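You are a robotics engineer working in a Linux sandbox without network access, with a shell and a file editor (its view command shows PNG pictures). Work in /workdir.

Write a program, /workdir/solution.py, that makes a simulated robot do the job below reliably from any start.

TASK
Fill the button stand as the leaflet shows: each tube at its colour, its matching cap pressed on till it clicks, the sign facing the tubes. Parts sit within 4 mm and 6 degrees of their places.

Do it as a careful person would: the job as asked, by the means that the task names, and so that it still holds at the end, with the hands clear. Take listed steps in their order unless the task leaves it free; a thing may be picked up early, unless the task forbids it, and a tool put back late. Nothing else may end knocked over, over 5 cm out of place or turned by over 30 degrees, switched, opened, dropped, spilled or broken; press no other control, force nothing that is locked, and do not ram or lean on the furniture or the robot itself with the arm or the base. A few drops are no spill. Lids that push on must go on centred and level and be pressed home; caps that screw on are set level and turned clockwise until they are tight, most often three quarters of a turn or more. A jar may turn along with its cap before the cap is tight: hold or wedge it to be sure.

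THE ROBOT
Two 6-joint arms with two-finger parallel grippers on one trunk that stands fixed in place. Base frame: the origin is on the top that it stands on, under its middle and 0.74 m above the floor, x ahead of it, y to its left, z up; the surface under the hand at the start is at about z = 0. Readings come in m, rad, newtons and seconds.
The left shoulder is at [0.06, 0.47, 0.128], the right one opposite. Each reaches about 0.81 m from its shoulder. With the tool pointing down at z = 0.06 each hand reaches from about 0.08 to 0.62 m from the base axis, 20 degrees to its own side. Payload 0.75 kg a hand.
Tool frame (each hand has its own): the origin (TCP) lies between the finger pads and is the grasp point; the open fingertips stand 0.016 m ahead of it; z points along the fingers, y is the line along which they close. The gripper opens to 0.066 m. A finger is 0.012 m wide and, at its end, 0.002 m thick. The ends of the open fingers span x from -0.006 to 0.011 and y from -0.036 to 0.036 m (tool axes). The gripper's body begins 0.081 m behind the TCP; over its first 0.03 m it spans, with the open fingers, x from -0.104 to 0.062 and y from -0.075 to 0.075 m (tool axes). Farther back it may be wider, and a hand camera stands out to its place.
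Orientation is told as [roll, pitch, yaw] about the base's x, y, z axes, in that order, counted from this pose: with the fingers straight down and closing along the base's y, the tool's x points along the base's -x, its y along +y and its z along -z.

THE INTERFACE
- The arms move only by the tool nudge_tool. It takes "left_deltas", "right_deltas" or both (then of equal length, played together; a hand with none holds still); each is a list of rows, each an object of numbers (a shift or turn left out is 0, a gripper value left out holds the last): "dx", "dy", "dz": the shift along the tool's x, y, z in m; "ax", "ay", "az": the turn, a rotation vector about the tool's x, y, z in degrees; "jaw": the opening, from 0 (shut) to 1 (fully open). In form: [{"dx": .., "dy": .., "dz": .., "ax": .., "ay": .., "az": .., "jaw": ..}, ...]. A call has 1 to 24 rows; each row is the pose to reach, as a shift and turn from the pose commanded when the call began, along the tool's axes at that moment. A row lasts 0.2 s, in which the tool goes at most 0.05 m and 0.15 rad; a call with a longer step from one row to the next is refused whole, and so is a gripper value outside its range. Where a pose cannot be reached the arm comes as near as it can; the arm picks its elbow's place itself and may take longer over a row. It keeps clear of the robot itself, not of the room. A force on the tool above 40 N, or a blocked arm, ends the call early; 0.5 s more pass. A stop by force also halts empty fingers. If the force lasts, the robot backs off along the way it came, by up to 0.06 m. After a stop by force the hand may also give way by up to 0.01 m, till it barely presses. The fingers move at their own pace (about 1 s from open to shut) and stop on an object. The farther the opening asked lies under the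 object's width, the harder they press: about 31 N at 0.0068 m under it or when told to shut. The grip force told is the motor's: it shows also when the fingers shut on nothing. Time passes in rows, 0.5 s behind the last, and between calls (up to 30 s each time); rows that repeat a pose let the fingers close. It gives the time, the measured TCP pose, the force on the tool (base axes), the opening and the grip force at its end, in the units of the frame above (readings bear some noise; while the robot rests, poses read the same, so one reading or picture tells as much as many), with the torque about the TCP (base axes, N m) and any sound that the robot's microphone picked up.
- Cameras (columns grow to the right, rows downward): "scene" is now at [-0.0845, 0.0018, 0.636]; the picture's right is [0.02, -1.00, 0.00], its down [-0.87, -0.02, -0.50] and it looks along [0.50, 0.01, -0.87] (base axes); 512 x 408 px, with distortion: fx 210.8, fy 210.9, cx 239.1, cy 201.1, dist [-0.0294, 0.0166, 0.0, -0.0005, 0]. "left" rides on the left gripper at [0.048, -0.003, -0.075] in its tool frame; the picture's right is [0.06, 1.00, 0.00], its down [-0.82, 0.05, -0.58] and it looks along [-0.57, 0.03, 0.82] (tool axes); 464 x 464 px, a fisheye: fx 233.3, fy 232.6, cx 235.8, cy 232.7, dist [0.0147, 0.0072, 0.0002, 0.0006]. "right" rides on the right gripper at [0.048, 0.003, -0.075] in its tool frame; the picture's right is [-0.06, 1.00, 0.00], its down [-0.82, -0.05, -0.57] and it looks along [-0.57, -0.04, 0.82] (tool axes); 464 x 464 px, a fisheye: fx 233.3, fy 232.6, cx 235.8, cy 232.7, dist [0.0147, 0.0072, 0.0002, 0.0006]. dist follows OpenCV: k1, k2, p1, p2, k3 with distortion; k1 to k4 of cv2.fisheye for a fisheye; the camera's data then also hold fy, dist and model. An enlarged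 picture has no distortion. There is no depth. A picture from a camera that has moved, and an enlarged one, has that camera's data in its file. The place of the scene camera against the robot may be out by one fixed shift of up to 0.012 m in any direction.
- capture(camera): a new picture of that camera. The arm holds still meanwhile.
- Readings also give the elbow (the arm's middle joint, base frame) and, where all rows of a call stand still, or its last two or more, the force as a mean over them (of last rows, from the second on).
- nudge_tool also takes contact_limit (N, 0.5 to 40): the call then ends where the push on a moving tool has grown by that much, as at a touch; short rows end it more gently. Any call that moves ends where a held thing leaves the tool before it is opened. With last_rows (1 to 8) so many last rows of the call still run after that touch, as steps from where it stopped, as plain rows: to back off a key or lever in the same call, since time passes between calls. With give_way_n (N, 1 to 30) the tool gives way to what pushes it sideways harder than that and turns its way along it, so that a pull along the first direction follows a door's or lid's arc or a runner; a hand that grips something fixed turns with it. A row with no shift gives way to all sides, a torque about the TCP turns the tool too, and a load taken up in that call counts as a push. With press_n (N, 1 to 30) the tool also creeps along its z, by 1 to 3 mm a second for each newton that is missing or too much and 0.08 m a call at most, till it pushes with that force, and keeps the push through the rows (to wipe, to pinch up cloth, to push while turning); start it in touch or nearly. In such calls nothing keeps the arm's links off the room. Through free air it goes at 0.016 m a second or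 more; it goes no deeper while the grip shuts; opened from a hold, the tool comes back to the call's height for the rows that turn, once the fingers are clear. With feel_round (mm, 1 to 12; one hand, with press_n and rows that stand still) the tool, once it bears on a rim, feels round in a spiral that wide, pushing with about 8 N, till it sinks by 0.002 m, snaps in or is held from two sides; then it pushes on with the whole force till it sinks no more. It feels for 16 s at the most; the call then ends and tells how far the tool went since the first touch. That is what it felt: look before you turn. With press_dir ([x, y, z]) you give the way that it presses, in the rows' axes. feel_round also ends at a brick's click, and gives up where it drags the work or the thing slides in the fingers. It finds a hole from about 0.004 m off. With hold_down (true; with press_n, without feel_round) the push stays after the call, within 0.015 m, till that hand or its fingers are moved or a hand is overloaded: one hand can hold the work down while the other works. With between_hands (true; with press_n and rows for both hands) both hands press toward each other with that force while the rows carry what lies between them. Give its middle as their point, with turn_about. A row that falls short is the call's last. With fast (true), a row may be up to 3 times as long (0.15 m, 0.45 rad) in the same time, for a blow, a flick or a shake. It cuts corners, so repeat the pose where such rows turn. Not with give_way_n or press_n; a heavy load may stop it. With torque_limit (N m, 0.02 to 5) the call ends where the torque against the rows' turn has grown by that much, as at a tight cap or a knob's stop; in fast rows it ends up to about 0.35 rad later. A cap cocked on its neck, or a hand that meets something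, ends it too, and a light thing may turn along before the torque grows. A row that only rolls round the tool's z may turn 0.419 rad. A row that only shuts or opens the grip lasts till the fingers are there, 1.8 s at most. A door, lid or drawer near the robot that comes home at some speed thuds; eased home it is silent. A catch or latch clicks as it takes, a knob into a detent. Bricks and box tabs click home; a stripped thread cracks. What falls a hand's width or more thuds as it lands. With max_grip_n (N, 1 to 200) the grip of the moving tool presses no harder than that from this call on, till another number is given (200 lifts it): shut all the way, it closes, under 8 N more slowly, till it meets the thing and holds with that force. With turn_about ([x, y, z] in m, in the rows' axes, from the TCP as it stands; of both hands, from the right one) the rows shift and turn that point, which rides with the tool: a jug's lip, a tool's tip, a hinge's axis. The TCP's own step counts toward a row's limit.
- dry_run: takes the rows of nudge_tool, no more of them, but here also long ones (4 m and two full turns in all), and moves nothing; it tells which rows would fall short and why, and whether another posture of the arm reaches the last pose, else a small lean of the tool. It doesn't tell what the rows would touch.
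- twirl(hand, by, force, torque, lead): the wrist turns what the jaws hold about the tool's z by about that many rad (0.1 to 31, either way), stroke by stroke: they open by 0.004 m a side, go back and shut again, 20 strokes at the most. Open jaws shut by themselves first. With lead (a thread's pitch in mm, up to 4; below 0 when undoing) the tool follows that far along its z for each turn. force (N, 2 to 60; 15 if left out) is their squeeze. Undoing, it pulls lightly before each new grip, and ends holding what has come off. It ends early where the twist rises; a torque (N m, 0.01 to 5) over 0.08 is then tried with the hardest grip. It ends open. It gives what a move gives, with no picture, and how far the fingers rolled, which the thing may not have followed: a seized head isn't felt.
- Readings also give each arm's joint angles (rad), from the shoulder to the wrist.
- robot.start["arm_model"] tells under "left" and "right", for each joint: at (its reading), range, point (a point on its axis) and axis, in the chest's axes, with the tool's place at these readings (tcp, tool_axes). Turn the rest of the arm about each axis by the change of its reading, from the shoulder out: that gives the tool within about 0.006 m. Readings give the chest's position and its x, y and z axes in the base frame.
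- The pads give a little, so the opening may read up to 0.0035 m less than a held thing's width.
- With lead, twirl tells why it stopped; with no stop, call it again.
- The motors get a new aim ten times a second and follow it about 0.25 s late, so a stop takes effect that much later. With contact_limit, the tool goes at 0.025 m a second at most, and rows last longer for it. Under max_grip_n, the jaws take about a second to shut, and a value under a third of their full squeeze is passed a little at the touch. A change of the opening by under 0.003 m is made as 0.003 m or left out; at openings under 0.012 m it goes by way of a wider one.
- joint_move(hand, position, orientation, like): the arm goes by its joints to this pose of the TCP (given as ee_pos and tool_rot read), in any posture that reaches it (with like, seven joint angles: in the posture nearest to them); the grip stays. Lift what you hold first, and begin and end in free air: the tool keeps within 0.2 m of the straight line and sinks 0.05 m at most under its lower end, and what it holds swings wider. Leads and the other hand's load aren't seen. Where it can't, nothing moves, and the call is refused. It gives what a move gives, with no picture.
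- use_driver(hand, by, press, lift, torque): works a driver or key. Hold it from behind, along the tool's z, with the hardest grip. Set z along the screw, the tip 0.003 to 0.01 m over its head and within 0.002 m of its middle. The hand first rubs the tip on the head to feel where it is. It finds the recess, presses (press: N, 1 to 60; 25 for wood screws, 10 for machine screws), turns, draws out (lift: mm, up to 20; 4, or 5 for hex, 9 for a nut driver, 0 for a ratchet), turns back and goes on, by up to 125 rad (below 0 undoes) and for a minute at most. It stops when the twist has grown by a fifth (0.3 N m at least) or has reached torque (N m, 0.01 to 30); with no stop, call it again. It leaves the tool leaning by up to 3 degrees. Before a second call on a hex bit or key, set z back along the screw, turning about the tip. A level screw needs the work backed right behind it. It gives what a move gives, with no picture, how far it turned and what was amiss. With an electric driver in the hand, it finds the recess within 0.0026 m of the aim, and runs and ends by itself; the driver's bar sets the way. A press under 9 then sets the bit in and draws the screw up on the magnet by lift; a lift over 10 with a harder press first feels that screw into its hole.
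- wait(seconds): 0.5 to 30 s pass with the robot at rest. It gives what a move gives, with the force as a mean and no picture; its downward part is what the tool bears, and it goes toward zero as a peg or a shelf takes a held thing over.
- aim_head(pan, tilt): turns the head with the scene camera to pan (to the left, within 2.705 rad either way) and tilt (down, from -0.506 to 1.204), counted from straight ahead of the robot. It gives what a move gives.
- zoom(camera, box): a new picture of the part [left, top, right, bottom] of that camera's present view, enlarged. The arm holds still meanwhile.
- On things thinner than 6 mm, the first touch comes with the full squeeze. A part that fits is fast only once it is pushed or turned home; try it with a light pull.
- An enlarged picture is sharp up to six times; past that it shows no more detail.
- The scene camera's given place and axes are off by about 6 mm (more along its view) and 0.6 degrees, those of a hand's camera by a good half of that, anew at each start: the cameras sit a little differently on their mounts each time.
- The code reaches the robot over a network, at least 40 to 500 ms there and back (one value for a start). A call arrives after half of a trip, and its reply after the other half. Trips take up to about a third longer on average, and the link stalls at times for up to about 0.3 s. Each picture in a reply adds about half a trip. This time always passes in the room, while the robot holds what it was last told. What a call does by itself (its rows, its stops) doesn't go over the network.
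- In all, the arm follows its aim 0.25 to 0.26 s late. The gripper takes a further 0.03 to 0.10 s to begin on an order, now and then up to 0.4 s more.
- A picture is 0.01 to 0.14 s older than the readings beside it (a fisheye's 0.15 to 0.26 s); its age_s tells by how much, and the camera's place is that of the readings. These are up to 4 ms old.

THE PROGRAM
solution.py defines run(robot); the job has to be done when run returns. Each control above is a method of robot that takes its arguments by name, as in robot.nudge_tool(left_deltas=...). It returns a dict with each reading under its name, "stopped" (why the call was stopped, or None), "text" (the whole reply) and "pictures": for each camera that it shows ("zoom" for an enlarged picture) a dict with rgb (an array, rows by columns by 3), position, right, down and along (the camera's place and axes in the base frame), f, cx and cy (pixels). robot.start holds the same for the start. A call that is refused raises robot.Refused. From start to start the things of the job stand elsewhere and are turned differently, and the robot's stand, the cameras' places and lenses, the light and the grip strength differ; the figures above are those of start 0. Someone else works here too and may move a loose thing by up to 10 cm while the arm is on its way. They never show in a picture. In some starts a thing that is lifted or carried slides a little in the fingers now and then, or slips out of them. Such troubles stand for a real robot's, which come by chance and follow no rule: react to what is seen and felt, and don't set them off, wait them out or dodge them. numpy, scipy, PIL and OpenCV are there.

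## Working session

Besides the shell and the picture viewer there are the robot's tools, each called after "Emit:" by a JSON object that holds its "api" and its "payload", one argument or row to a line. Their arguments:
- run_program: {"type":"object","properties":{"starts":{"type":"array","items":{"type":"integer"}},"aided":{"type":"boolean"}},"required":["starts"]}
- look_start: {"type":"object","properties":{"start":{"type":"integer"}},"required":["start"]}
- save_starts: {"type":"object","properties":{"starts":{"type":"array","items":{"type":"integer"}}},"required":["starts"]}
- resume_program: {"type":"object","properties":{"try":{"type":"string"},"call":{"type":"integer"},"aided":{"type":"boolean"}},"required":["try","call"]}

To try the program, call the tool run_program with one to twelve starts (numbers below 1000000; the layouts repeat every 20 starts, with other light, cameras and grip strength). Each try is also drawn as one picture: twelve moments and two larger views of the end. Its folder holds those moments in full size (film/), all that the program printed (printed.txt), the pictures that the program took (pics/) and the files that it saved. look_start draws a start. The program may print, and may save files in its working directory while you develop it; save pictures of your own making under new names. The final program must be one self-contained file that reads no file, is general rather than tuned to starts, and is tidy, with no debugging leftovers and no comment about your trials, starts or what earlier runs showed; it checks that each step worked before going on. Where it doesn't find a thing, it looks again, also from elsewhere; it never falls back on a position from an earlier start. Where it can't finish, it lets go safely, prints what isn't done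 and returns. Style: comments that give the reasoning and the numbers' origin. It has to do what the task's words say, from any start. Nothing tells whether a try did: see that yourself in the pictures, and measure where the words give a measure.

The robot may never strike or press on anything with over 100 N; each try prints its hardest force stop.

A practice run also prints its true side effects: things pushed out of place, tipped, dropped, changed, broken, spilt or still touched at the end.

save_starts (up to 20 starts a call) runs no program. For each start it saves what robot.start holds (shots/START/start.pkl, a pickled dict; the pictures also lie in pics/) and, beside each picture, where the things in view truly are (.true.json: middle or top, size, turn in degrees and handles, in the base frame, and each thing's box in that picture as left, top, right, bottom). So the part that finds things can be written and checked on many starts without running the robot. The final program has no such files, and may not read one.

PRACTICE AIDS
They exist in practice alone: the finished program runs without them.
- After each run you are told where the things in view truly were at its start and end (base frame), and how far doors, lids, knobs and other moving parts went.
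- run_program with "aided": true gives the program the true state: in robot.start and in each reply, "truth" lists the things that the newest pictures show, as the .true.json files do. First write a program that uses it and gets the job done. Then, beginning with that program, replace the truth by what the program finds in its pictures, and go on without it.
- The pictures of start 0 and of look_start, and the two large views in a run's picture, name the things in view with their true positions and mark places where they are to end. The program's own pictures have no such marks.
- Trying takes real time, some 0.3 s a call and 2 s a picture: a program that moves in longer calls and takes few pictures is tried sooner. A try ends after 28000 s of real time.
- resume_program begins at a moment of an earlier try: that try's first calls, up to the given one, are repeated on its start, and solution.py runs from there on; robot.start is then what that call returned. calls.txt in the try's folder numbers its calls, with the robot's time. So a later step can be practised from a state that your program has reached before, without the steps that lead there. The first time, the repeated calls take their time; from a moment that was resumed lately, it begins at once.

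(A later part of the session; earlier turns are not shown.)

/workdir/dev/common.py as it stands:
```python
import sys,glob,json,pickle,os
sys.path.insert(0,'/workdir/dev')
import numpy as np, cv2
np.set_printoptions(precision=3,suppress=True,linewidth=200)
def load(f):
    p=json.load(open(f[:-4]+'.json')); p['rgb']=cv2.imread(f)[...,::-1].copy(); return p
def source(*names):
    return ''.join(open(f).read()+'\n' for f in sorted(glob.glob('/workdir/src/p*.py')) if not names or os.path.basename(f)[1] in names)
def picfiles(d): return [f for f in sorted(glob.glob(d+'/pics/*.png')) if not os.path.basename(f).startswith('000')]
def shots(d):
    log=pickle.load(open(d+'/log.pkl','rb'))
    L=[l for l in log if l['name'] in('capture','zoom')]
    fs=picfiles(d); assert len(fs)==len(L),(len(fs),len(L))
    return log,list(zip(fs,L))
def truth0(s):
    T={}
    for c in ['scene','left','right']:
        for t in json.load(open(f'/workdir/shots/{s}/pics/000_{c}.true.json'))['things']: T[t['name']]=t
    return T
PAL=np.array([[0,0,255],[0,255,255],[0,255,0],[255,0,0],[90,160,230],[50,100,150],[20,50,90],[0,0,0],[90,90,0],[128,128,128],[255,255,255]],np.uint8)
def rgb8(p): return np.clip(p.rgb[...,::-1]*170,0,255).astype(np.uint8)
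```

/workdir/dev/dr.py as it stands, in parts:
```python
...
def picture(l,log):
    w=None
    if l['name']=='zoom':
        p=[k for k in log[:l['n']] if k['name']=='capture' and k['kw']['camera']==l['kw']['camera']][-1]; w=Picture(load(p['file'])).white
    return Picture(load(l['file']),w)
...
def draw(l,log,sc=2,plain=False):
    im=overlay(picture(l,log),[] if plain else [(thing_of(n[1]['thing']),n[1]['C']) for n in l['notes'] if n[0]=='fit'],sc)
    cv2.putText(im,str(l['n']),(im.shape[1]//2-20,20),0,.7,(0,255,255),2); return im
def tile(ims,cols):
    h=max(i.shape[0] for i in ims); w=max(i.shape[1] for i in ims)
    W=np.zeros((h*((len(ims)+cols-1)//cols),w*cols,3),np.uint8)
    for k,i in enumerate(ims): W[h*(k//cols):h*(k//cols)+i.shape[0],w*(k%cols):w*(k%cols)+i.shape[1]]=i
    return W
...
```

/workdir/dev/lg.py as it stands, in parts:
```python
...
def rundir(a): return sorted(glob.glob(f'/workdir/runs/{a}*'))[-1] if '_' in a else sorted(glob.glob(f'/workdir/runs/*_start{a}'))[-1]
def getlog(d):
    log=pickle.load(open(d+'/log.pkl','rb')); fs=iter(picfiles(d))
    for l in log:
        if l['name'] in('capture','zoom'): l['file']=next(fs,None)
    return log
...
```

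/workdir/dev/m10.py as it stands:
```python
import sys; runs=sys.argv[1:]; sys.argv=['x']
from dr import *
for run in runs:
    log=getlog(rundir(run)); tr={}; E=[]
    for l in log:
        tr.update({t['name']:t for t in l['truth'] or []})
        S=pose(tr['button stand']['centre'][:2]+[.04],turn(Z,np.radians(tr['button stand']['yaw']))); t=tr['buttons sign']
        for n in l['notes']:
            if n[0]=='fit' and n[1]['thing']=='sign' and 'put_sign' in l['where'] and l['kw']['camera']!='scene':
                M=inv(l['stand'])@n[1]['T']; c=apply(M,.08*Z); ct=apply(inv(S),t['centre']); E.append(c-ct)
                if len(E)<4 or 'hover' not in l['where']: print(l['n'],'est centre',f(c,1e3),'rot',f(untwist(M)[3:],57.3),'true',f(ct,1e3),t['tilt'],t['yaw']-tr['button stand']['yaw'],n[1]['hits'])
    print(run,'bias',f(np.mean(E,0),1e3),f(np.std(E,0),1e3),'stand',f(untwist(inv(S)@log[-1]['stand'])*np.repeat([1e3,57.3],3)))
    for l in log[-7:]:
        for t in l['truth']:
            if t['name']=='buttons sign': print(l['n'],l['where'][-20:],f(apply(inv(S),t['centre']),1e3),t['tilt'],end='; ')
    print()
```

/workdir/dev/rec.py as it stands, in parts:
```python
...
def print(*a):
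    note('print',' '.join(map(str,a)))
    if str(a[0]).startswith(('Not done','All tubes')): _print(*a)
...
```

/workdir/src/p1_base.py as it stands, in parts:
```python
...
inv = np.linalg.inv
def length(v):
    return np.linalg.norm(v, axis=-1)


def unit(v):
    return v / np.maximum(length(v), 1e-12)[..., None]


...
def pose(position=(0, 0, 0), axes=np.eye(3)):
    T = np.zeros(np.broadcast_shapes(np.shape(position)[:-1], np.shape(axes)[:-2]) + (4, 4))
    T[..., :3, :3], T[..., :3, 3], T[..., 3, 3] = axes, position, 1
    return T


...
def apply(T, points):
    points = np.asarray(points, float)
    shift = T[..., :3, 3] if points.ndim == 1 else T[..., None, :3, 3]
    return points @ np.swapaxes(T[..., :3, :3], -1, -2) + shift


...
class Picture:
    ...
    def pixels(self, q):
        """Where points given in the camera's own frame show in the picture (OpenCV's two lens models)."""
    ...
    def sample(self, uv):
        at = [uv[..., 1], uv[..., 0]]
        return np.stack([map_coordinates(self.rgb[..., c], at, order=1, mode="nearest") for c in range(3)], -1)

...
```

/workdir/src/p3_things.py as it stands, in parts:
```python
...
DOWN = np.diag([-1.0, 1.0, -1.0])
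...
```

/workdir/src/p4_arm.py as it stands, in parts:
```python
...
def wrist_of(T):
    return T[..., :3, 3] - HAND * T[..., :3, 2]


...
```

View /workdir/view/a.png

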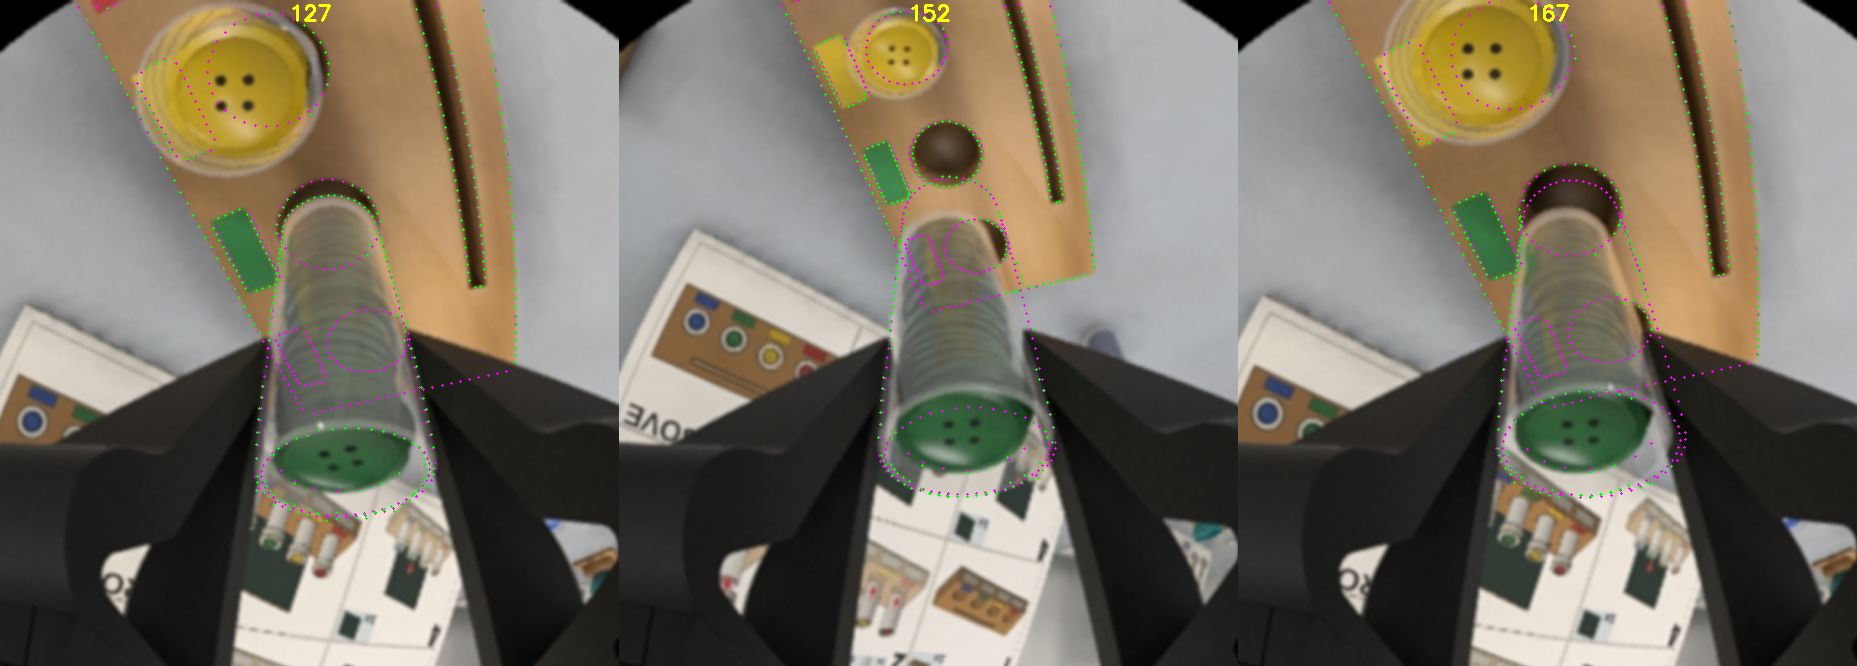

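```bash
cd /workdir/dev && python3 lg.py 20 521-524 | cut -c1-200; python3 lg.py 24 263-264,304-308,443-447 | cut -c1-200; python3 lg.py 29 252-256,276-278 | cut -c1-200; python3 lg.py 27 298-301 | cut -c1-200; python3 - <<'E'
import sys; sys.argv=['x']
from dr import *
ims=[]
for r,n in (('20',522),('24',264),('24',447),('24',444),('29',255),('27',300)):
    log=getlog(rundir(r)); im=draw(log[n-1],log,1.2); ims.append(im)
cv2.imwrite('/workdir/view/a.png',tile(ims,3))
E
```

```text
521 survey>survey capt s
522 survey>survey zoom s | stand [-0.1 -2.0 -0.0][0.0 0.0 1.7] 56/0.13 || yellow cap: the stand doesn't show
523 survey>survey capt s
524 survey>survey zoom s | stand [-1.4 -1.2 -0.0][0.0 -0.0 -0.8] 57/0.14 || yellow cap: the stand doesn't show
263 survey>survey capt s
264 survey>survey zoom s | stand [-2.5 -2.7 -0.0][0.0 0.0 0.4] 25/0.06 || yellow cap: the stand doesn't show
304 survey>survey capt s
305 survey>survey zoom s | stand [3.6 -0.7 0.0][0.0 0.0 -1.5] 11/0.03 || blue cap: the stand doesn't show
306 survey>survey capt s
307 survey>survey zoom s | stand [3.2 -0.1 0.0][0.0 0.0 -2.9] 193/0.49
308 survey>survey zoom s
443 t_sign>seat_sign>outside_views zoom s | sign [4.1 4.0 -5.4][-0.5 0.7 -0.5] 151/0.42
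444 t_sign>seat_sign>outside_views zoom l | sign [4.1 4.0 -5.4][-0.5 0.7 -0.5] 151/0.42 || end [ 2.9  3.1 -5.4 -0.5  0.7 -0.5] || sign: it isn't seen down in its slot
445 survey>park>travel nudg l n14 p[277.0 440.2 266.6] F[-1.6 -0.3 -1.6] o66.0
446 survey>survey capt s
447 survey>survey zoom s | stand [1.5 -0.0 0.0][0.0 -0.0 -0.1] 25/0.06 || sign: the stand doesn't show
252 deliver>put_cap>hover>settle nudg r n8 p[390.7 55.5 126.4] F[0.5 1.1 -0.2] o36.5
253 deliver>put_cap>hover>settle nudg r n10 p[393.1 55.4 133.5] F[0.5 1.0 0.8] o36.5
254 deliver>put_cap>hover>settle nudg r n9 p[390.9 56.3 130.6] F[1.2 2.4 0.6] o36.5
255 deliver>put_cap>hover>sight capt r | stand [1.4 0.5 -0.6][-0.1 -0.0 -0.1] 64/0.35 | stand [2.5 0.9 -1.5][0.1 -0.5 -0.1] 68/0.37 || blue cap: the right hand doesn't see the stand where it was
256 survey>park>travel nudg r n24 p[376.2 -433.4 287.2] F[1.8 0.7 2.5] o36.5
276 deliver>put_cap>sight capt r | stand [2.4 0.7 -1.5][-0.2 0.2 -0.2] 103/0.59 | blue cap [0.0 0.0 -0.1][-0.0 0.0 0.0] 69/0.65 | blue tube [0.1 -0.2 -0.1][-0.4 2.4 -0.0] 73/0.45
277 deliver>put_cap>hover>settle nudg r n12 p[387.7 59.7 138.3] F[0.3 0.1 2.1] o36.5
278 deliver>put_cap>hover>settle nudg r n8 p[391.9 54.3 128.1] F[1.0 1.4 0.6] o36.5
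298 _sign>post_watcher>park>travel nudg l n15 p[284.3 315.5 312.7] F[-1.9 -0.3 -2.0] o66.0
299 deliver>put_sign>post_watcher capt l
300 deliver>put_sign>post_watcher zoom l | stand [0.3 -0.7 -1.6][0.0 -0.6 0.5] 75/0.18 | stand [-5.1 0.5 -4.1][0.3 0.0 0.4] 74/0.18 || sign: the left hand doesn't see the stand where it was
301 survey>park>travel nudg l n15 p[279.2 438.8 267.9] F[-1.0 0.1 -1.7] o66.0
```

View /workdir/view/a.png

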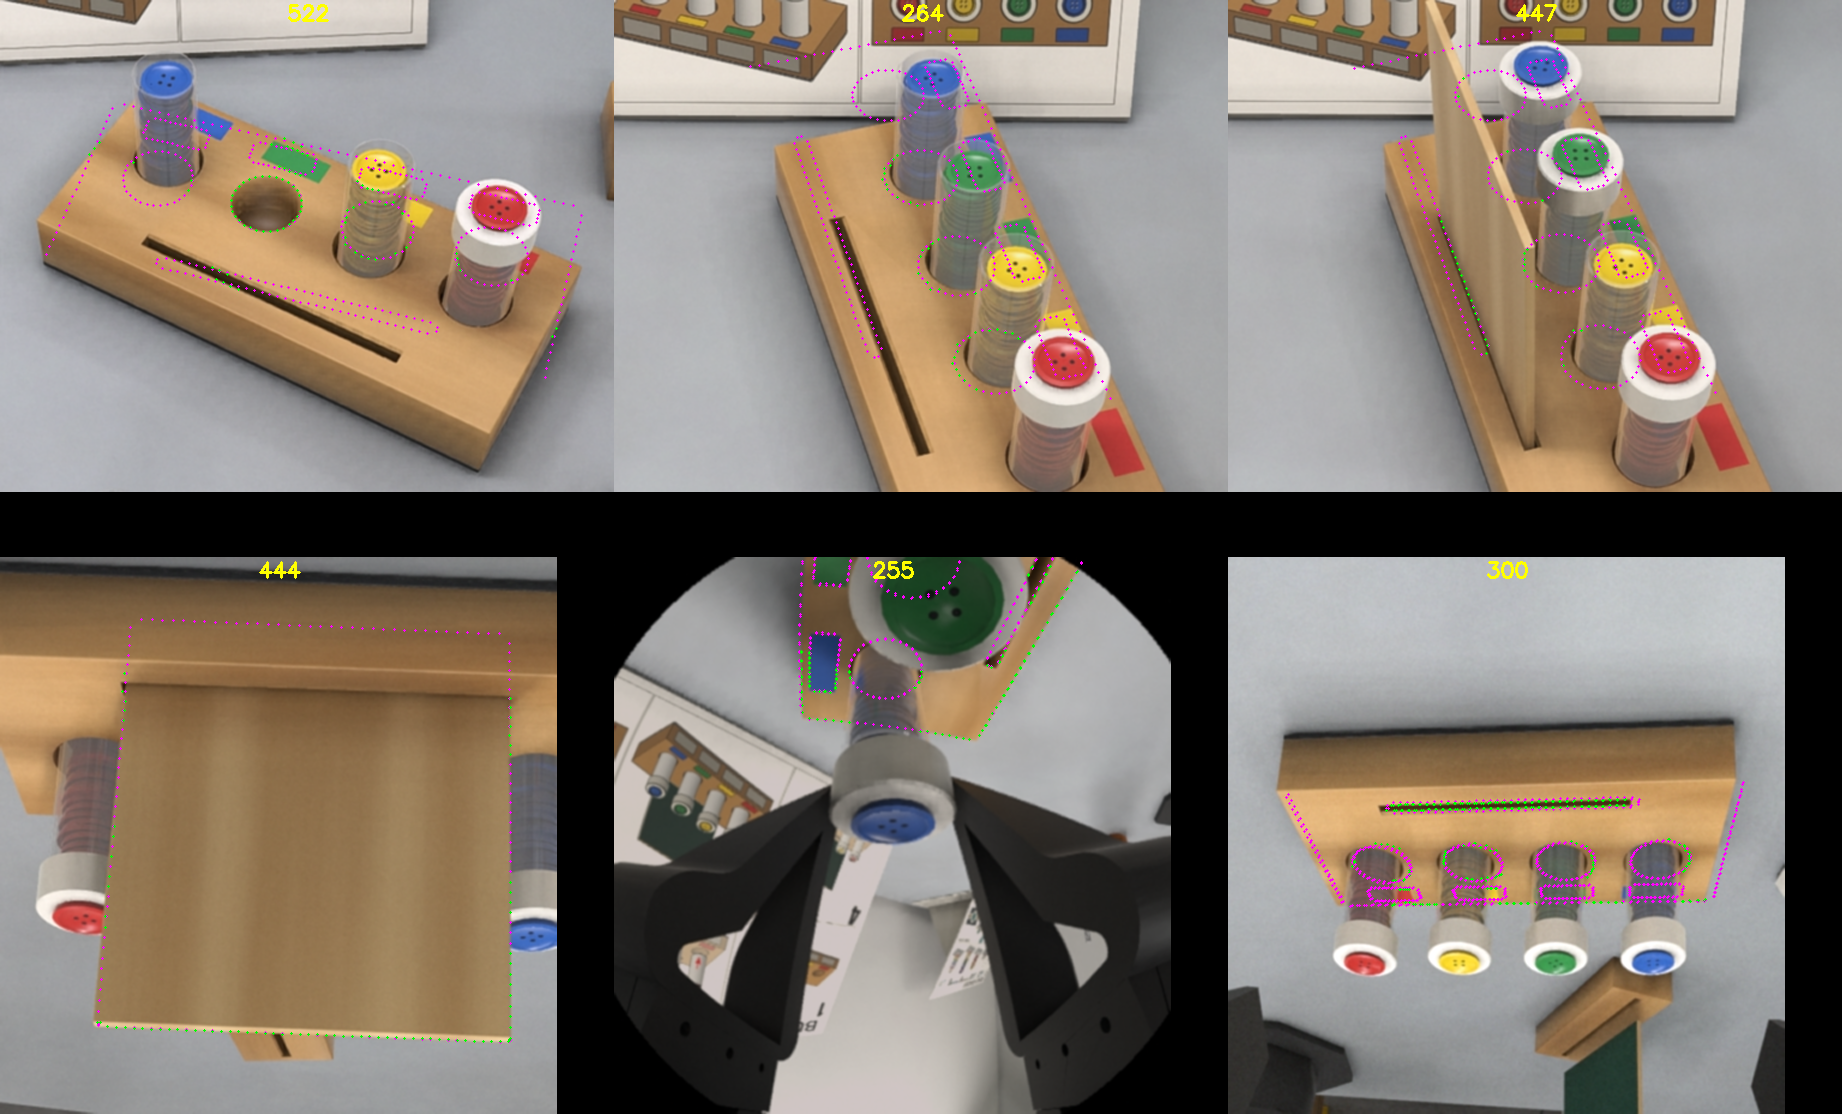

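```bash
cd /workdir/dev && python3 lg.py 23 284-294,436-445 sign | cut -c1-210; echo; python3 lg.py 26 153-160 'blue tube'| cut -c1-210;  python3 lg.py 21 195-200 'red cap'| cut -c1-210; python3 lg.py 24 146-150 'green tube'| cut -c1-210
```

```text
284 grasp capt l | sign [5.5 -0.8 -9.5][-0.2 0.6 -1.3] 113/0.82 <butign [479 -209 85] t0>
285 grasp>settle nudg l n9 p[452.0 -158.4 195.4] F[-3.2 1.8 0.4] o33.9 <butign [479 -209 85] t0>
286 grasp>settle nudg l n8 p[450.8 -158.9 191.0] F[-2.1 2.0 0.5] o33.9 <butign [479 -209 85] t0>
287 grasp>settle nudg l n9 p[451.2 -158.8 190.4] F[-0.8 0.4 0.0] o33.9 <butign [479 -209 85] t0>
288 grasp>settle nudg l n9 p[451.8 -157.6 194.1] F[-1.6 0.3 0.1] o33.9 <butign [479 -209 85] t0>
289 grasp capt l | sign [0.4 2.9 -1.7][0.1 0.1 0.7] 56/0.42 <butign [479 -209 85] t0>
290 grasp>lower nudg l n11 p[454.3 -157.5 159.8] F[-1.2 1.4 -0.8] o33.9 contact=6 STOP stopped in row 6 (.. the force on the tool ch <butign [479 -209 85] t0>
291 grasp>lower nudg l n2 p[454.8 -157.8 160.7] F[0.6 -1.3 0.5] o33.9 contact=6 <butign [479 -209 85] t0>
292 grasp nudg l n8 p[454.4 -157.6 175.8] F[0.9 -0.7 -1.7] o33.9 <butign [479 -209 85] t0>
293 grasp nudg l n6 p[451.3 -153.9 211.6] F[-1.1 1.6 1.0] o33.9 || sign: it isn't between the fingers <butign [479 -209 85] t0>
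294 survey>park>travel nudg l n24 p[380.3 367.9 230.6] F[2.4 -0.4 1.4] o66.1 <butign [479 -209 85] t0>
436 grasp capt l | sign [7.5 -0.8 -1.9][-0.1 -0.2 -1.5] 113/0.87 <butign [479 -209 85] t0>
437 grasp>settle nudg l n8 p[453.5 -155.6 207.8] F[2.0 -1.5 0.1] o33.9 <butign [479 -209 85] t0>
438 grasp>settle nudg l n8 p[451.5 -155.4 214.2] F[-2.0 1.2 0.4] o33.9 <butign [479 -209 85] t0>
439 grasp>settle nudg l n8 p[451.1 -156.0 209.7] F[-1.1 0.7 0.1] o33.9 <butign [479 -209 85] t0>
440 grasp>settle nudg l n8 p[452.5 -155.8 207.5] F[-1.5 1.2 0.0] o33.9 <butign [479 -209 85] t0>
441 grasp capt l | sign [0.8 -1.3 -2.7][-0.0 -0.2 -1.0] 122/0.97 <butign [479 -209 85] t0>
442 grasp>settle nudg l n7 p[454.9 -154.5 211.4] F[9.3 -13.2 10.0] o33.9 <butign [479 -209 85] t0>
443 grasp>settle nudg l n7 p[449.1 -157.9 170.6] F[-0.2 0.3 0.0] o33.9 STOP stopped in row 7 (.. the arm was blocked; the || sign: the left arm was stopped: stopped in row 7 (left hand): the arm was blocked; th
444 survey>park>travel nudg l n24 p[446.9 -140.3 150.8] F[-0.1 -0.2 -0.9] o66.1 STOP stopped in row 6 (.. the arm was blocked; the || sign: the left arm was stopped: stopped in row 6 (left hand): the arm was bl
445 park>travel nudg l n24 p[444.9 -119.1 132.2] F[-0.2 -0.7 0.9] o66.1 STOP stopped in row 6 (.. the arm was blocked; the || left arm: the left arm was stopped: stopped in row 6 (left hand): the arm was blocke

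153 grasp>settle nudg r n12 p[292.1 114.2 117.9] F[1.2 3.4 0.8] o54.0 <bluube [289 115 45] t0>
154 grasp>settle nudg r n10 p[297.3 111.0 119.8] F[1.6 6.7 0.3] o54.0 <bluube [289 115 45] t0>
155 grasp capt r | blue tube [-4.0 -1.9 -1.2][-0.8 1.2 -0.0] 93/0.57 <bluube [289 115 45] t0>
156 grasp>lower nudg r n12 p[296.9 111.9 85.0] F[1.2 2.9 0.5] o54.0 contact=6 <bluube [289 115 45] t0>
157 grasp capt r | blue tube [-0.1 0.1 0.0][-0.3 0.0 0.0] 112/0.69 <bluube [289 115 45] t0>
158 grasp nudg r n9 p[297.3 108.8 121.4] F[-1.6 -1.8 -1.1] o54.0 <bluube [289 115 45] t0>
159 grasp nudg r n2 p[297.5 111.0 132.4] F[-0.8 -0.1 -1.9] o54.0 <bluube [289 115 45] t0>
160 grasp nudg r n1 p[298.1 112.5 138.7] F[0.0 -1.5 -2.1] o54.0 || blue tube: it isn't between the fingers <bluube [289 115 45] t0>
195 grasp>settle nudg l n8 p[289.4 -112.9 66.0] F[1.3 -1.7 0.7] o60.0 <redcap [280 -124 10] t0>
196 grasp>settle nudg l n9 p[287.4 -113.6 67.5] F[1.1 -3.1 0.8] o60.0 <redcap [280 -124 10] t0>
197 grasp>lower nudg l n11 p[287.2 -114.8 30.9] F[0.7 -0.8 0.6] o60.0 contact=6 <redcap [280 -124 10] t0>
198 grasp capt l | red cap [0.5 0.2 -2.2][-0.1 0.0 -0.0] 46/0.43 <redcap [280 -124 10] t0>
199 grasp nudg l n7 p[286.0 -109.6 47.0] F[0.5 -1.6 -1.9] o60.0 <redcap [280 -124 10] t0>
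200 grasp nudg l n6 p[285.7 -114.1 69.8] F[1.2 -1.0 -1.9] o60.0 || red cap: it isn't between the fingers <redcap [280 -124 10] t0>
146 grasp capt r | green tube [-0.1 1.2 0.2][-0.9 0.4 0.0] 98/0.60 <greube [173 130 45] t0>
147 grasp>lower nudg r n12 p[179.9 138.4 87.8] F[0.2 1.1 1.0] o54.0 contact=6 <greube [173 130 45] t0>
148 grasp capt r | green tube [-0.2 -0.1 -0.1][-0.4 0.1 -0.0] 94/0.58 <greube [173 130 45] t0>
149 grasp nudg r n9 p[180.2 135.1 118.3] F[-0.2 0.3 -1.9] o54.0 <greube [173 130 45] t0>
150 grasp nudg r n5 p[180.5 138.9 138.6] F[0.0 0.7 -1.3] o54.0 || green tube: it isn't between the fingers <greube [173 130 45] t0>
```

```bash
cd /workdir/dev && python3 lg.py 26 263-280 'yellow cap' 'yellow tube' | grep -v settle | cut -c1-290; echo; python3 lg.py 28 180-214 'yellow cap' 'yellow tube' | grep -v "settle\|survey" | cut -c1-290; echo;  python3 lg.py 24 318-345 'blue cap' 'blue tube' | grep -v settle| cut -c1-290
```

```text
263  nudg r n2 p[204.1 -205.4 57.9] F[0.9 0.7 -2.8] o36.2 <yelube [363 -34 59] t0> <yelcap [194 -202 51] t0>
264 deliver>travel nudg r n13 p[371.6 -36.6 180.9] F[-3.2 -3.3 -1.3] o36.2 <yelube [363 -34 59] t0> <yelcap [362 -33 174] t1>
265 deliver>put_cap>sight capt r | stand [0.4 0.3 0.9][-0.1 0.1 0.3] 246/0.64 | yellow cap [0.7 0.6 2.1][0.7 -0.5 0.0] 79/0.75 | yellow tube [-0.4 0.6 -0.0][-2.8 -2.1 -0.0] 70/0.43 <yelube [363 -34 59] t0> <yelcap [362 -33 174] t1>
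268 deliver>put_cap>hover>sight capt r | stand [-1.0 -0.2 -0.6][0.0 -0.2 -0.2] 209/0.51 | yellow cap [0.5 0.5 -0.1][-1.6 1.8 -0.0] 80/0.75 <yelube [363 -34 59] t0> <yelcap [363 -33 122] t0>
270 deliver>put_cap>hover>sight capt r | stand [0.3 -0.0 0.2][0.0 -0.1 0.0] 181/0.48 | yellow cap [0.2 0.2 0.1][-1.2 1.3 -0.0] 85/0.80 <yelube [363 -34 59] t0> <yelcap [363 -35 113] t1>
272 deliver>put_cap>hover>sight capt r | stand [-0.3 -0.1 -0.5][0.0 -0.0 -0.0] 180/0.49 | yellow cap [-0.0 -0.1 0.1][-0.4 0.3 -0.0] 89/0.84 <yelube [363 -34 59] t0> <yelcap [362 -34 123] t4>
273 deliver>put_cap>lower nudg r n14 p[372.0 -38.6 108.2] F[0.7 0.4 2.9] o36.2 contact=4 STOP stopped in row 14 .. the force on the tool ch <yelube [363 -34 59] t1> <yelcap [362 -35 101] t4>
274 deliver>put_cap>lower nudg r n7 p[372.6 -38.3 108.4] F[-0.4 -0.8 3.1] o36.2 contact=4 STOP stopped in row 7 (.. the force on the tool ch <yelube [363 -34 59] t0> <yelcap [363 -34 101] t4>
275 liver>put_cap>press_home>lower nudg r n22 p[373.0 -38.0 108.7] F[-1.7 -1.5 2.5] o36.2 contact=8 STOP stopped in row 6 (.. the force on the tool ch <yelube [363 -34 59] t0> <yelcap [363 -34 101] t4>
276 liver>put_cap>press_home>lower nudg r n22 p[373.7 -37.1 108.4] F[-1.4 -1.5 1.8] o36.2 contact=12 STOP stopped in row 7 (.. the force on the tool ch <yelube [363 -33 59] t1> <yelcap [364 -33 101] t4>
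277 liver>put_cap>press_home>lower nudg r n22 p[374.5 -33.3 108.5] F[-0.8 -1.9 3.1] o36.2 contact=16 STOP stopped in row 12 .. the force on the tool ch <yelube [364 -32 60] t5> <yelcap [365 -29 102] t2>
278 put_cap>press_home>let_go>jaws nudg r n1 p[374.8 -33.1 108.7] F[0.0 0.8 -0.4] o49.1 <yelube [363 -34 59] t0> <yelcap [363 -34 101] t0>
279 iver>put_cap>press_home>let_go nudg r n7 p[373.1 -34.3 136.0] F[-0.1 -0.1 -1.9] o49.1 <yelube [363 -34 59] t0> <yelcap [363 -34 101] t0>
280 iver>put_cap>press_home>let_go nudg r n2 p[374.4 -33.9 148.3] F[-0.7 0.5 -1.3] o49.1 || yellow cap: it didn't click <yelube [363 -34 59] t0> <yelcap [363 -34 101] t0>

180  nudg r n8 p[167.7 -176.1 48.8] F[-0.7 -0.6 -2.8] o35.7 <yelube [242 -5 59] t0> <yelcap [165 -168 40] t1>
181  nudg r n2 p[172.4 -170.4 59.5] F[0.9 -0.8 -2.0] o35.7 <yelube [242 -5 59] t0> <yelcap [170 -162 51] t1>
182 deliver>travel nudg r n11 p[237.5 -12.0 180.0] F[-2.1 -3.6 -1.6] o35.7 <yelube [242 -5 59] t0> <yelcap [239 -6 171] t1>
183 deliver>put_cap>sight capt r | stand [-0.4 1.1 0.6][-0.4 0.3 -0.1] 262/0.65 | yellow cap [0.2 0.4 0.5][-1.9 1.0 -0.0] 97/0.92 | yellow tube [-0.3 0.5 0.1][-0.4 -0.9 -0.0] 103/0.63 <yelube [242 -5 59] t0> <yelcap [239 -5 170] t1>
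188 deliver>put_cap>hover>sight capt r | stand [-0.5 0.6 0.3][-0.1 0.0 -0.1] 204/0.51 | yellow cap [0.0 -0.3 0.3][-0.7 0.6 -0.0] 84/0.79 <yelube [242 -5 59] t0> <yelcap [242 -5 123] t2>
190 deliver>put_cap>hover>sight capt r | stand [-0.2 -0.1 0.1][0.0 -0.0 0.0] 192/0.49 | yellow cap [-0.0 -0.2 0.1][-0.2 0.3 -0.0] 81/0.76 <yelube [242 -5 59] t0> <yelcap [243 -6 118] t3>
191 deliver>put_cap>lower nudg r n12 p[241.2 -13.0 109.9] F[-0.3 0.3 4.0] o35.7 contact=4 STOP stopped in row 12 .. the force on the tool ch <yelube [243 -5 59] t1> <yelcap [243 -6 101] t4>
192 deliver>put_cap>lower nudg r n7 p[240.8 -12.1 109.6] F[-0.6 -1.2 3.0] o35.7 contact=4 STOP stopped in row 7 (.. the force on the tool ch <yelube [243 -5 59] t0> <yelcap [243 -5 101] t4>
193 liver>put_cap>press_home>lower nudg r n22 p[241.0 -12.0 109.9] F[-0.2 -0.9 3.1] o35.7 contact=8 STOP stopped in row 7 (.. the force on the tool ch <yelube [243 -5 59] t0> <yelcap [243 -5 101] t4>
194 liver>put_cap>press_home>lower nudg r n22 p[241.0 -12.4 110.1] F[0.0 -0.8 1.0] o35.7 contact=12 STOP stopped in row 8 (.. the force on the tool ch <yelube [243 -5 59] t0> <yelcap [243 -5 101] t4>
195 liver>put_cap>press_home>lower nudg r n22 p[241.0 -13.2 110.3] F[0.4 -1.1 2.3] o35.7 contact=16 STOP stopped in row 9 (.. the force on the tool ch <yelube [243 -5 59] t1> <yelcap [243 -6 101] t3>
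196 put_cap>press_home>let_go>jaws nudg r n1 p[240.6 -15.1 111.4] F[-1.6 -2.6 0.4] o48.7 <yelube [243 -5 59] t0> <yelcap [243 -5 101] t0>
197 iver>put_cap>press_home>let_go nudg r n7 p[239.6 -14.4 139.2] F[-0.1 -0.2 -0.6] o48.7 <yelube [243 -5 59] t0> <yelcap [243 -5 101] t0>
198 iver>put_cap>press_home>let_go nudg r n2 p[241.6 -14.9 152.2] F[0.8 1.3 0.1] o48.7 || yellow cap: it didn't click <yelube [243 -5 59] t0> <yelcap [243 -5 101] t0>
205 approach>travel nudg r n22 p[256.4 -15.5 146.1] F[-1.0 -4.0 -0.6] o59.8 <yelube [243 -5 59] t0> <yelcap [243 -5 101] t0>
206 grasp capt r | yellow cap [-1.6 0.7 0.3][-0.1 0.0 0.0] 98/0.92 <yelube [243 -5 59] t0> <yelcap [243 -5 101] t0>
209 grasp capt r | yellow cap [-1.5 0.8 0.4][-0.2 -0.0 0.0] 98/0.92 <yelube [243 -5 59] t0> <yelcap [243 -5 101] t0>
210 grasp>lower nudg r n10 p[245.6 -10.4 120.6] F[-0.4 0.5 0.8] o59.8 contact=6 <yelube [243 -5 59] t0> <yelcap [243 -5 101] t0>
211 grasp capt r | yellow cap [0.3 -0.0 0.4][-0.2 -0.1 0.0] 88/0.83 <yelube [243 -5 59] t0> <yelcap [243 -5 101] t0>
212 grasp nudg r n8 p[244.5 -12.3 148.3] F[-0.9 -1.1 -1.8] o59.8 <yelube [243 -5 59] t0> <yelcap [243 -5 101] t0>
213 grasp nudg r n2 p[244.8 -9.8 155.1] F[0.3 1.5 -2.0] o59.8 <yelube [243 -5 59] t0> <yelcap [243 -5 101] t0>
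214 grasp nudg r n1 p[246.1 -9.0 161.6] F[0.9 1.2 -1.1] o59.8 || yellow cap: it isn't between the fingers <yelube [243 -5 59] t0> <yelcap [243 -5 101] t0>

318 grasp capt r | blue cap [-0.7 0.1 0.3][0.1 -0.1 -0.0] 84/0.79 <bluube [488 -53 59] t0> <blucap [250 -279 10] t0>
319 grasp>jaws nudg r n1 p[252.9 -274.5 19.9] F[-0.6 -0.5 2.7] o36.9 <bluube [488 -53 59] t0> <blucap [250 -279 10] t0>
320  nudg r n7 p[250.1 -279.2 53.8] F[0.1 0.3 -2.1] o36.9 <bluube [488 -53 59] t0> <blucap [247 -285 44] t1>
321  nudg r n2 p[252.2 -275.5 58.9] F[-0.8 0.2 -0.6] o36.9 <bluube [488 -53 59] t0> <blucap [249 -280 49] t0>
322 deliver>travel nudg r n18 p[488.2 -44.0 181.6] F[-4.3 -3.7 -2.4] o36.9 <bluube [488 -53 59] t0> <blucap [483 -50 171] t1>
323 deliver>put_cap>sight capt r | stand [0.1 0.5 -0.3][-0.1 -0.1 -0.0] 153/0.72 | blue cap [0.3 0.1 1.0][0.0 2.5 0.0] 84/0.79 | blue tube [0.8 0.6 -0.1][-0.1 1.4 0.0] 102/0.63 <bluube [488 -53 59] t0> <blucap [484 -49 171] t1>
328 deliver>put_cap>hover>sight capt r | stand [-0.4 -0.1 -0.2][-0.0 -0.1 0.1] 103/0.49 | blue cap [-0.0 0.0 0.1][0.0 0.5 0.0] 87/0.82 <bluube [487 -53 59] t0> <blucap [488 -53 124] t4>
329 deliver>put_cap>lower nudg r n15 p[492.9 -47.3 126.3] F[1.5 -1.5 1.6] o36.9 contact=4 STOP stopped in row 10 .. the force on the tool ch <bluube [488 -53 59] t0> <blucap [489 -52 115] t5>
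330 deliver>put_cap>lower nudg r n12 p[492.9 -47.8 126.3] F[-2.4 -1.2 -0.3] o36.9 contact=4 STOP stopped in row 7 (.. the force on the tool ch || blue cap: it met the tube's rim <bluube [488 -53 59] t0> <blucap [489 -53 115] t5>
331 deliver>put_cap nudg r n9 p[492.8 -47.8 162.7] F[-0.1 0.5 -1.7] o36.9 <bluube [488 -53 59] t0> <blucap [489 -53 152] t3>
332 deliver>put_cap nudg r n2 p[492.7 -49.0 176.1] F[2.2 1.1 -1.4] o36.9 <bluube [488 -53 59] t0> <blucap [489 -54 165] t4>
333 deliver>put_cap>sight capt r | stand [0.1 0.2 0.1][-0.0 -0.1 -0.1] 129/0.66 | blue cap [-0.0 -0.1 0.0][0.1 0.3 -0.0] 83/0.78 | blue tube [0.9 0.4 -0.4][-0.1 0.3 0.0] 101/0.62 <bluube [488 -53 59] t0> <blucap [489 -53 168] t5>
338 deliver>put_cap>hover>sight capt r | stand [-0.2 0.0 -0.1][-0.0 -0.1 0.1] 97/0.47 | blue cap [0.1 0.1 -0.1][0.0 0.0 0.0] 91/0.86 <bluube [488 -53 59] t0> <blucap [489 -52 124] t4>
343 deliver>put_cap>hover>sight capt r | stand [-0.3 -0.2 0.0][-0.0 -0.0 0.0] 97/0.45 | blue cap [0.0 -0.0 -0.0][0.0 -0.2 0.0] 90/0.85 <bluube [488 -53 59] t0> <blucap [488 -53 121] t4>
344 deliver>put_cap>lower nudg r n14 p[492.2 -47.9 126.1] F[-2.5 -1.5 -0.3] o36.9 contact=4 STOP stopped in row 8 (.. the force on the tool ch <bluube [487 -54 59] t1> <blucap [488 -53 115] t4>
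345 deliver>put_cap>lower nudg r n12 p[491.9 -48.5 125.3] F[-2.8 -2.6 -0.7] o36.9 contact=4 STOP stopped in row 4 (.. the force on the tool ch || blue cap: it met the tube's rim <bluube [488 -53 59] t0> <blucap [488 -54 114] t4>
```

```bash
cd /workdir/dev && python3 sm.py 012_start26 v | grep -v "off by" | sed -n 6,18p | cut -c1-120; python3 m10.py 26 2>&1 | head -12 | cut -c1-120;  python3 sm.py 012_start28 v | grep -v "off by" | sed -n 5,22p | cut -c1-120; python3 m10.py 28 2>&1 | head -12 | cut -c1-120; python3 - <<'E'
import sys; sys.argv=['x']
from lg import *
log=getlog(rundir('23'))
for n in (283,285,288,290,293,440,441,442,443,444):
    s=log[n-1]['state']; q=np.array(s['left_joint angles']); T=pose(s['left_ee_pos'], Rotation.from_euler("xyz", s["left_tool_rot"]).as_matrix() @ DOWN)
    print(n,q,'reach %.3f'%length(wrist_of(T)-[.06,.47,.128]))
E
```

```text
     384:corners 0.0338 0.0293 [12.8  4.7 31.5  0.8 -1.8 -0.5]
     417:corners -0.0081 0.0023 [-3.3  0.9 -2.9  0.6  4.3 -0.1]
     430:corners -0.0181 -0.0106 [  4.    1.5 -14.4   1.    3.1  -0. ]
     436:down [ 0.9 -0.2 -0.4 -0.3  0.2 -0.5]
     443:end [ 1.3 -0.6 -4.9 -1.6  0.5  0.2]
     443:sign: it isn't seen down in its slot
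     464:sign: it isn't between the fingers
     484:sign: it isn't between the fingers
     503:sign: it isn't between the fingers
     532:corners 0.0272 0.0336 [ 6.1  0.5 30.4  0.1 -2.6  0.4]
     542:corners -0.0092 0.0038 [ 5.9 -0.2 -2.7  0.  -5.4  0.1]
     555:corners -0.0215 -0.0047 [  8.2  -0.4 -13.1  -0.1  -6.9   0.5]
     561:down [ 2.   0.5 13.6 -0.  -3.3  0.5]
384 est centre [10.3 42.2 111.5] rot [0.1 -1.8 -0.8] true [9.9 41.5 114.0] 2 -1.0 217
391 est centre [2.8 40.4 89.1] rot [-0.7 5.1 -0.6] true [1.3 37.7 93.0] 5 0.0 190
398 est centre [1.9 40.4 93.7] rot [-0.4 4.9 -0.5] true [-0.6 36.6 99.0] 5 0.0 201
417 est centre [2.7 42.0 76.9] rot [0.4 4.3 -0.7] true [-0.1 37.4 82.0] 4 0.0 231
422 est centre [6.7 41.2 70.8] rot [-0.5 3.8 -0.7] true [4.9 37.7 76.0] 3 0.0 220
430 est centre [8.3 42.1 65.6] rot [1.0 3.1 -0.5] true [5.7 37.1 71.0] 3 0.0 188
435 est centre [2.2 41.8 52.2] rot [-0.2 0.6 -0.4] true [-0.1 37.4 57.0] 0 0.0 165
443 est centre [2.1 40.2 49.1] rot [-1.6 0.5 0.2] true [1.3 37.7 54.0] 0 0.0 198
532 est centre [2.4 41.4 110.3] rot [-0.6 -2.6 0.6] true [3.5 37.4 112.0] 2 0.0 252
542 est centre [-1.5 41.9 77.0] rot [-0.1 -5.4 0.4] true [-0.1 37.4 81.0] 5 0.0 241
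547 est centre [-8.4 41.4 70.8] rot [-0.2 -5.2 0.4] true [-7.3 37.5 76.0] 5 0.0 233
555 est centre [-1.4 41.4 66.3] rot [-0.6 -6.9 1.0] true [-0.1 37.4 72.0] 7 0.0 220
     333:corners 0.0232 0.0256 [ 6.3 -0.4 24.4 -0.8 -1.  -0.5]
     346:corners -0.0022 -0.0015 [-4.9  1.7 -1.9  1.8 -0.3 -0.4]
     375:corners -0.0031 -0.0027 [-5.9  2.5 -2.9  1.5 -0.2 -0.3]
     397:corners -0.0029 -0.0035 [-5.4  1.5 -3.2  1.3  0.2 -0.2]
     411:corners -0.0037 -0.0034 [-3.5  0.1 -3.5  0.8 -0.1 -0.4]
     440:corners -0.0033 -0.0026 [-2.9  0.4 -3.   1.1 -0.3  0.1]
     456:corners -0.0033 -0.0018 [-3.1  0.7 -2.6  0.6 -0.6 -0.2]
     476:corners -0.0039 -0.0024 [-3.7  1.3 -3.1  0.3 -0.6 -0.1]
     490:sign: it doesn't go into its slot
     507:corners 0.0217 0.0259 [ 8.6 -4.1 23.8 -0.8 -1.7 -0.2]
     521:corners -0.0004 0.0016 [ 0.4  1.6  0.6  1.1 -0.8 -0.1]
     543:corners -0.0078 -0.0033 [ 0.6 -1.3 -5.5  0.4 -1.8 -0.2]
     555:corners -0.0233 -0.0109 [  2.2  -1.4 -17.1   0.5  -5.1  -0.9]
     561:down [ 0.4 -0.6 -0.2 -0.2 -0.4 -0.3]
     569:end [ 0.4  1.  -1.   0.5  0.1  0. ]
     570:All tubes, caps and the sign are in place.
333 est centre [4.9 39.4 104.4] rot [0.6 -1.0 -0.6] true [5.2 38.7 106.0] 1 0.0 161
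338 est centre [-0.7 38.3 99.2] rot [1.9 -4.9 -0.2] true [-0.6 37.1 102.0] 5 0.0 132
346 est centre [-5.2 38.7 78.2] rot [2.9 -0.3 -0.4] true [-5.0 38.0 81.0] 2 0.0 150
375 est centre [-6.1 39.3 77.1] rot [2.4 -0.2 0.1] true [-8.4 39.2 81.0] 2 0.0 123
397 est centre [-5.1 39.1 76.8] rot [2.2 0.2 0.0] true [-4.0 38.3 81.0] 2 0.0 132
411 est centre [-3.7 38.6 76.5] rot [1.6 -0.1 0.0] true [-1.8 37.8 80.0] 1 0.0 159
440 est centre [-3.3 38.8 77.1] rot [2.1 -0.3 0.6] true [-1.8 37.8 80.0] 2 1.0 126
456 est centre [-4.0 39.3 77.4] rot [1.5 -0.6 0.2] true [-3.1 38.5 81.0] 2 0.0 161
476 est centre [-4.5 40.2 76.9] rot [0.7 -0.6 0.6] true [-3.3 39.5 81.0] 1 1.0 165
507 est centre [6.2 36.4 103.8] rot [0.7 -1.7 -0.1] true [5.0 35.5 104.0] 2 0.0 173
521 est centre [-0.8 39.6 80.6] rot [2.2 -0.8 0.3] true [-2.1 38.8 81.0] 2 1.0 183
543 est centre [-1.9 35.9 74.4] rot [0.0 -1.8 0.0] true [-3.8 37.3 75.0] 2 0.0 137
283 [ 0.853  1.021  0.     0.452  0.85   0.74  -0.958] reach 0.601
285 [ 0.853  1.089  0.     0.302  0.794  0.799 -0.878] reach 0.605
288 [ 0.85   1.117  0.     0.246  0.782  0.833 -0.848] reach 0.605
290 [ 0.848  1.084  0.     0.415  0.86   0.752 -0.965] reach 0.602
293 [ 0.848  1.089  0.     0.243  0.759  0.848 -0.822] reach 0.606
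440 [ 0.846  1.107  0.     0.232  0.78   0.84  -0.838] reach 0.606
441 [ 0.846  1.107  0.     0.232  0.78   0.84  -0.838] reach 0.606
442 [ 0.845  1.168  0.     0.101  0.745  0.876 -0.782] reach 0.605
443 [ 0.852  1.178  0.     0.171  0.745  0.887 -0.777] reach 0.606
444 [ 0.834  1.175  0.     0.173  0.684  1.016 -0.721] reach 0.606
```

```bash
cd /workdir/dev && cat > v6.py <<'E'
# measure near-edge and felt-line offsets on well-fitted views of the empty stand
import sys; sys.argv=['x']
from dr import *
ims=[]
for r in ('21','24','27'):
    log=getlog(rundir('012_start'+r))
    l=next(l for l in log if any(n[0]=='fit' and n[1]['thing']=='stand' for n in l['notes']))
    C=next(n[1]['C'] for n in l['notes'] if n[0]=='fit'); pic=picture(l,log); eye=inv(C)[:3,3]
    a,b=.125*X,.055*Y
    for out,along in ((a,b),(-a,b),(b,a),(-b,a)):
        if (eye-out)@unit(out)>0.1:
            zs=np.arange(0.004,-0.046,-0.001); P=out+np.linspace(-.8,.8,30)[:,None,None]*along+zs[:,None]*Z
            print(r,out,eye.round(2),' '.join('%d'%(100*v) for v in pic.sample(pic.pixels(apply(C,P.reshape(-1,3)))).reshape(30,-1,3).mean((0,2))))
E
python3 v6.py
```

```text
21 [0.125 0.    0.   ] [0.35 0.1  0.59] 108 106 102 94 83 72 65 62 61 60 59 58 57 57 56 55 55 54 53 53 53 53 53 53 53 53 53 53 53 52 52 52 52 52 52 52 49 43 35 28 28 32 36 39 40 41 42 44 46 49
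24 [-0.125 -0.    -0.   ] [-0.45  0.18  0.6 ] 99 99 99 98 92 81 72 68 68 67 66 65 64 63 62 61 60 60 59 59 59 59 58 58 58 57 57 56 56 55 54 54 53 52 51 50 50 49 45 37 28 26 31 37 39 40 40 42 43 45
24 [0.    0.055 0.   ] [-0.45  0.18  0.6 ] 90 90 89 86 83 78 74 71 68 67 66 66 66 66 66 66 66 66 66 66 67 68 68 69 69 70 70 70 71 71 71 71 71 70 70 69 67 65 61 57 53 51 50 51 53 56 59 61 62 63
27 [-0.125 -0.    -0.   ] [-0.39  0.06  0.59] 106 105 102 94 82 68 60 58 57 57 56 55 54 53 52 52 51 51 51 51 51 51 51 51 50 50 50 49 49 49 48 47 47 46 46 46 44 38 29 23 24 30 35 38 38 38 39 40 41 43
```

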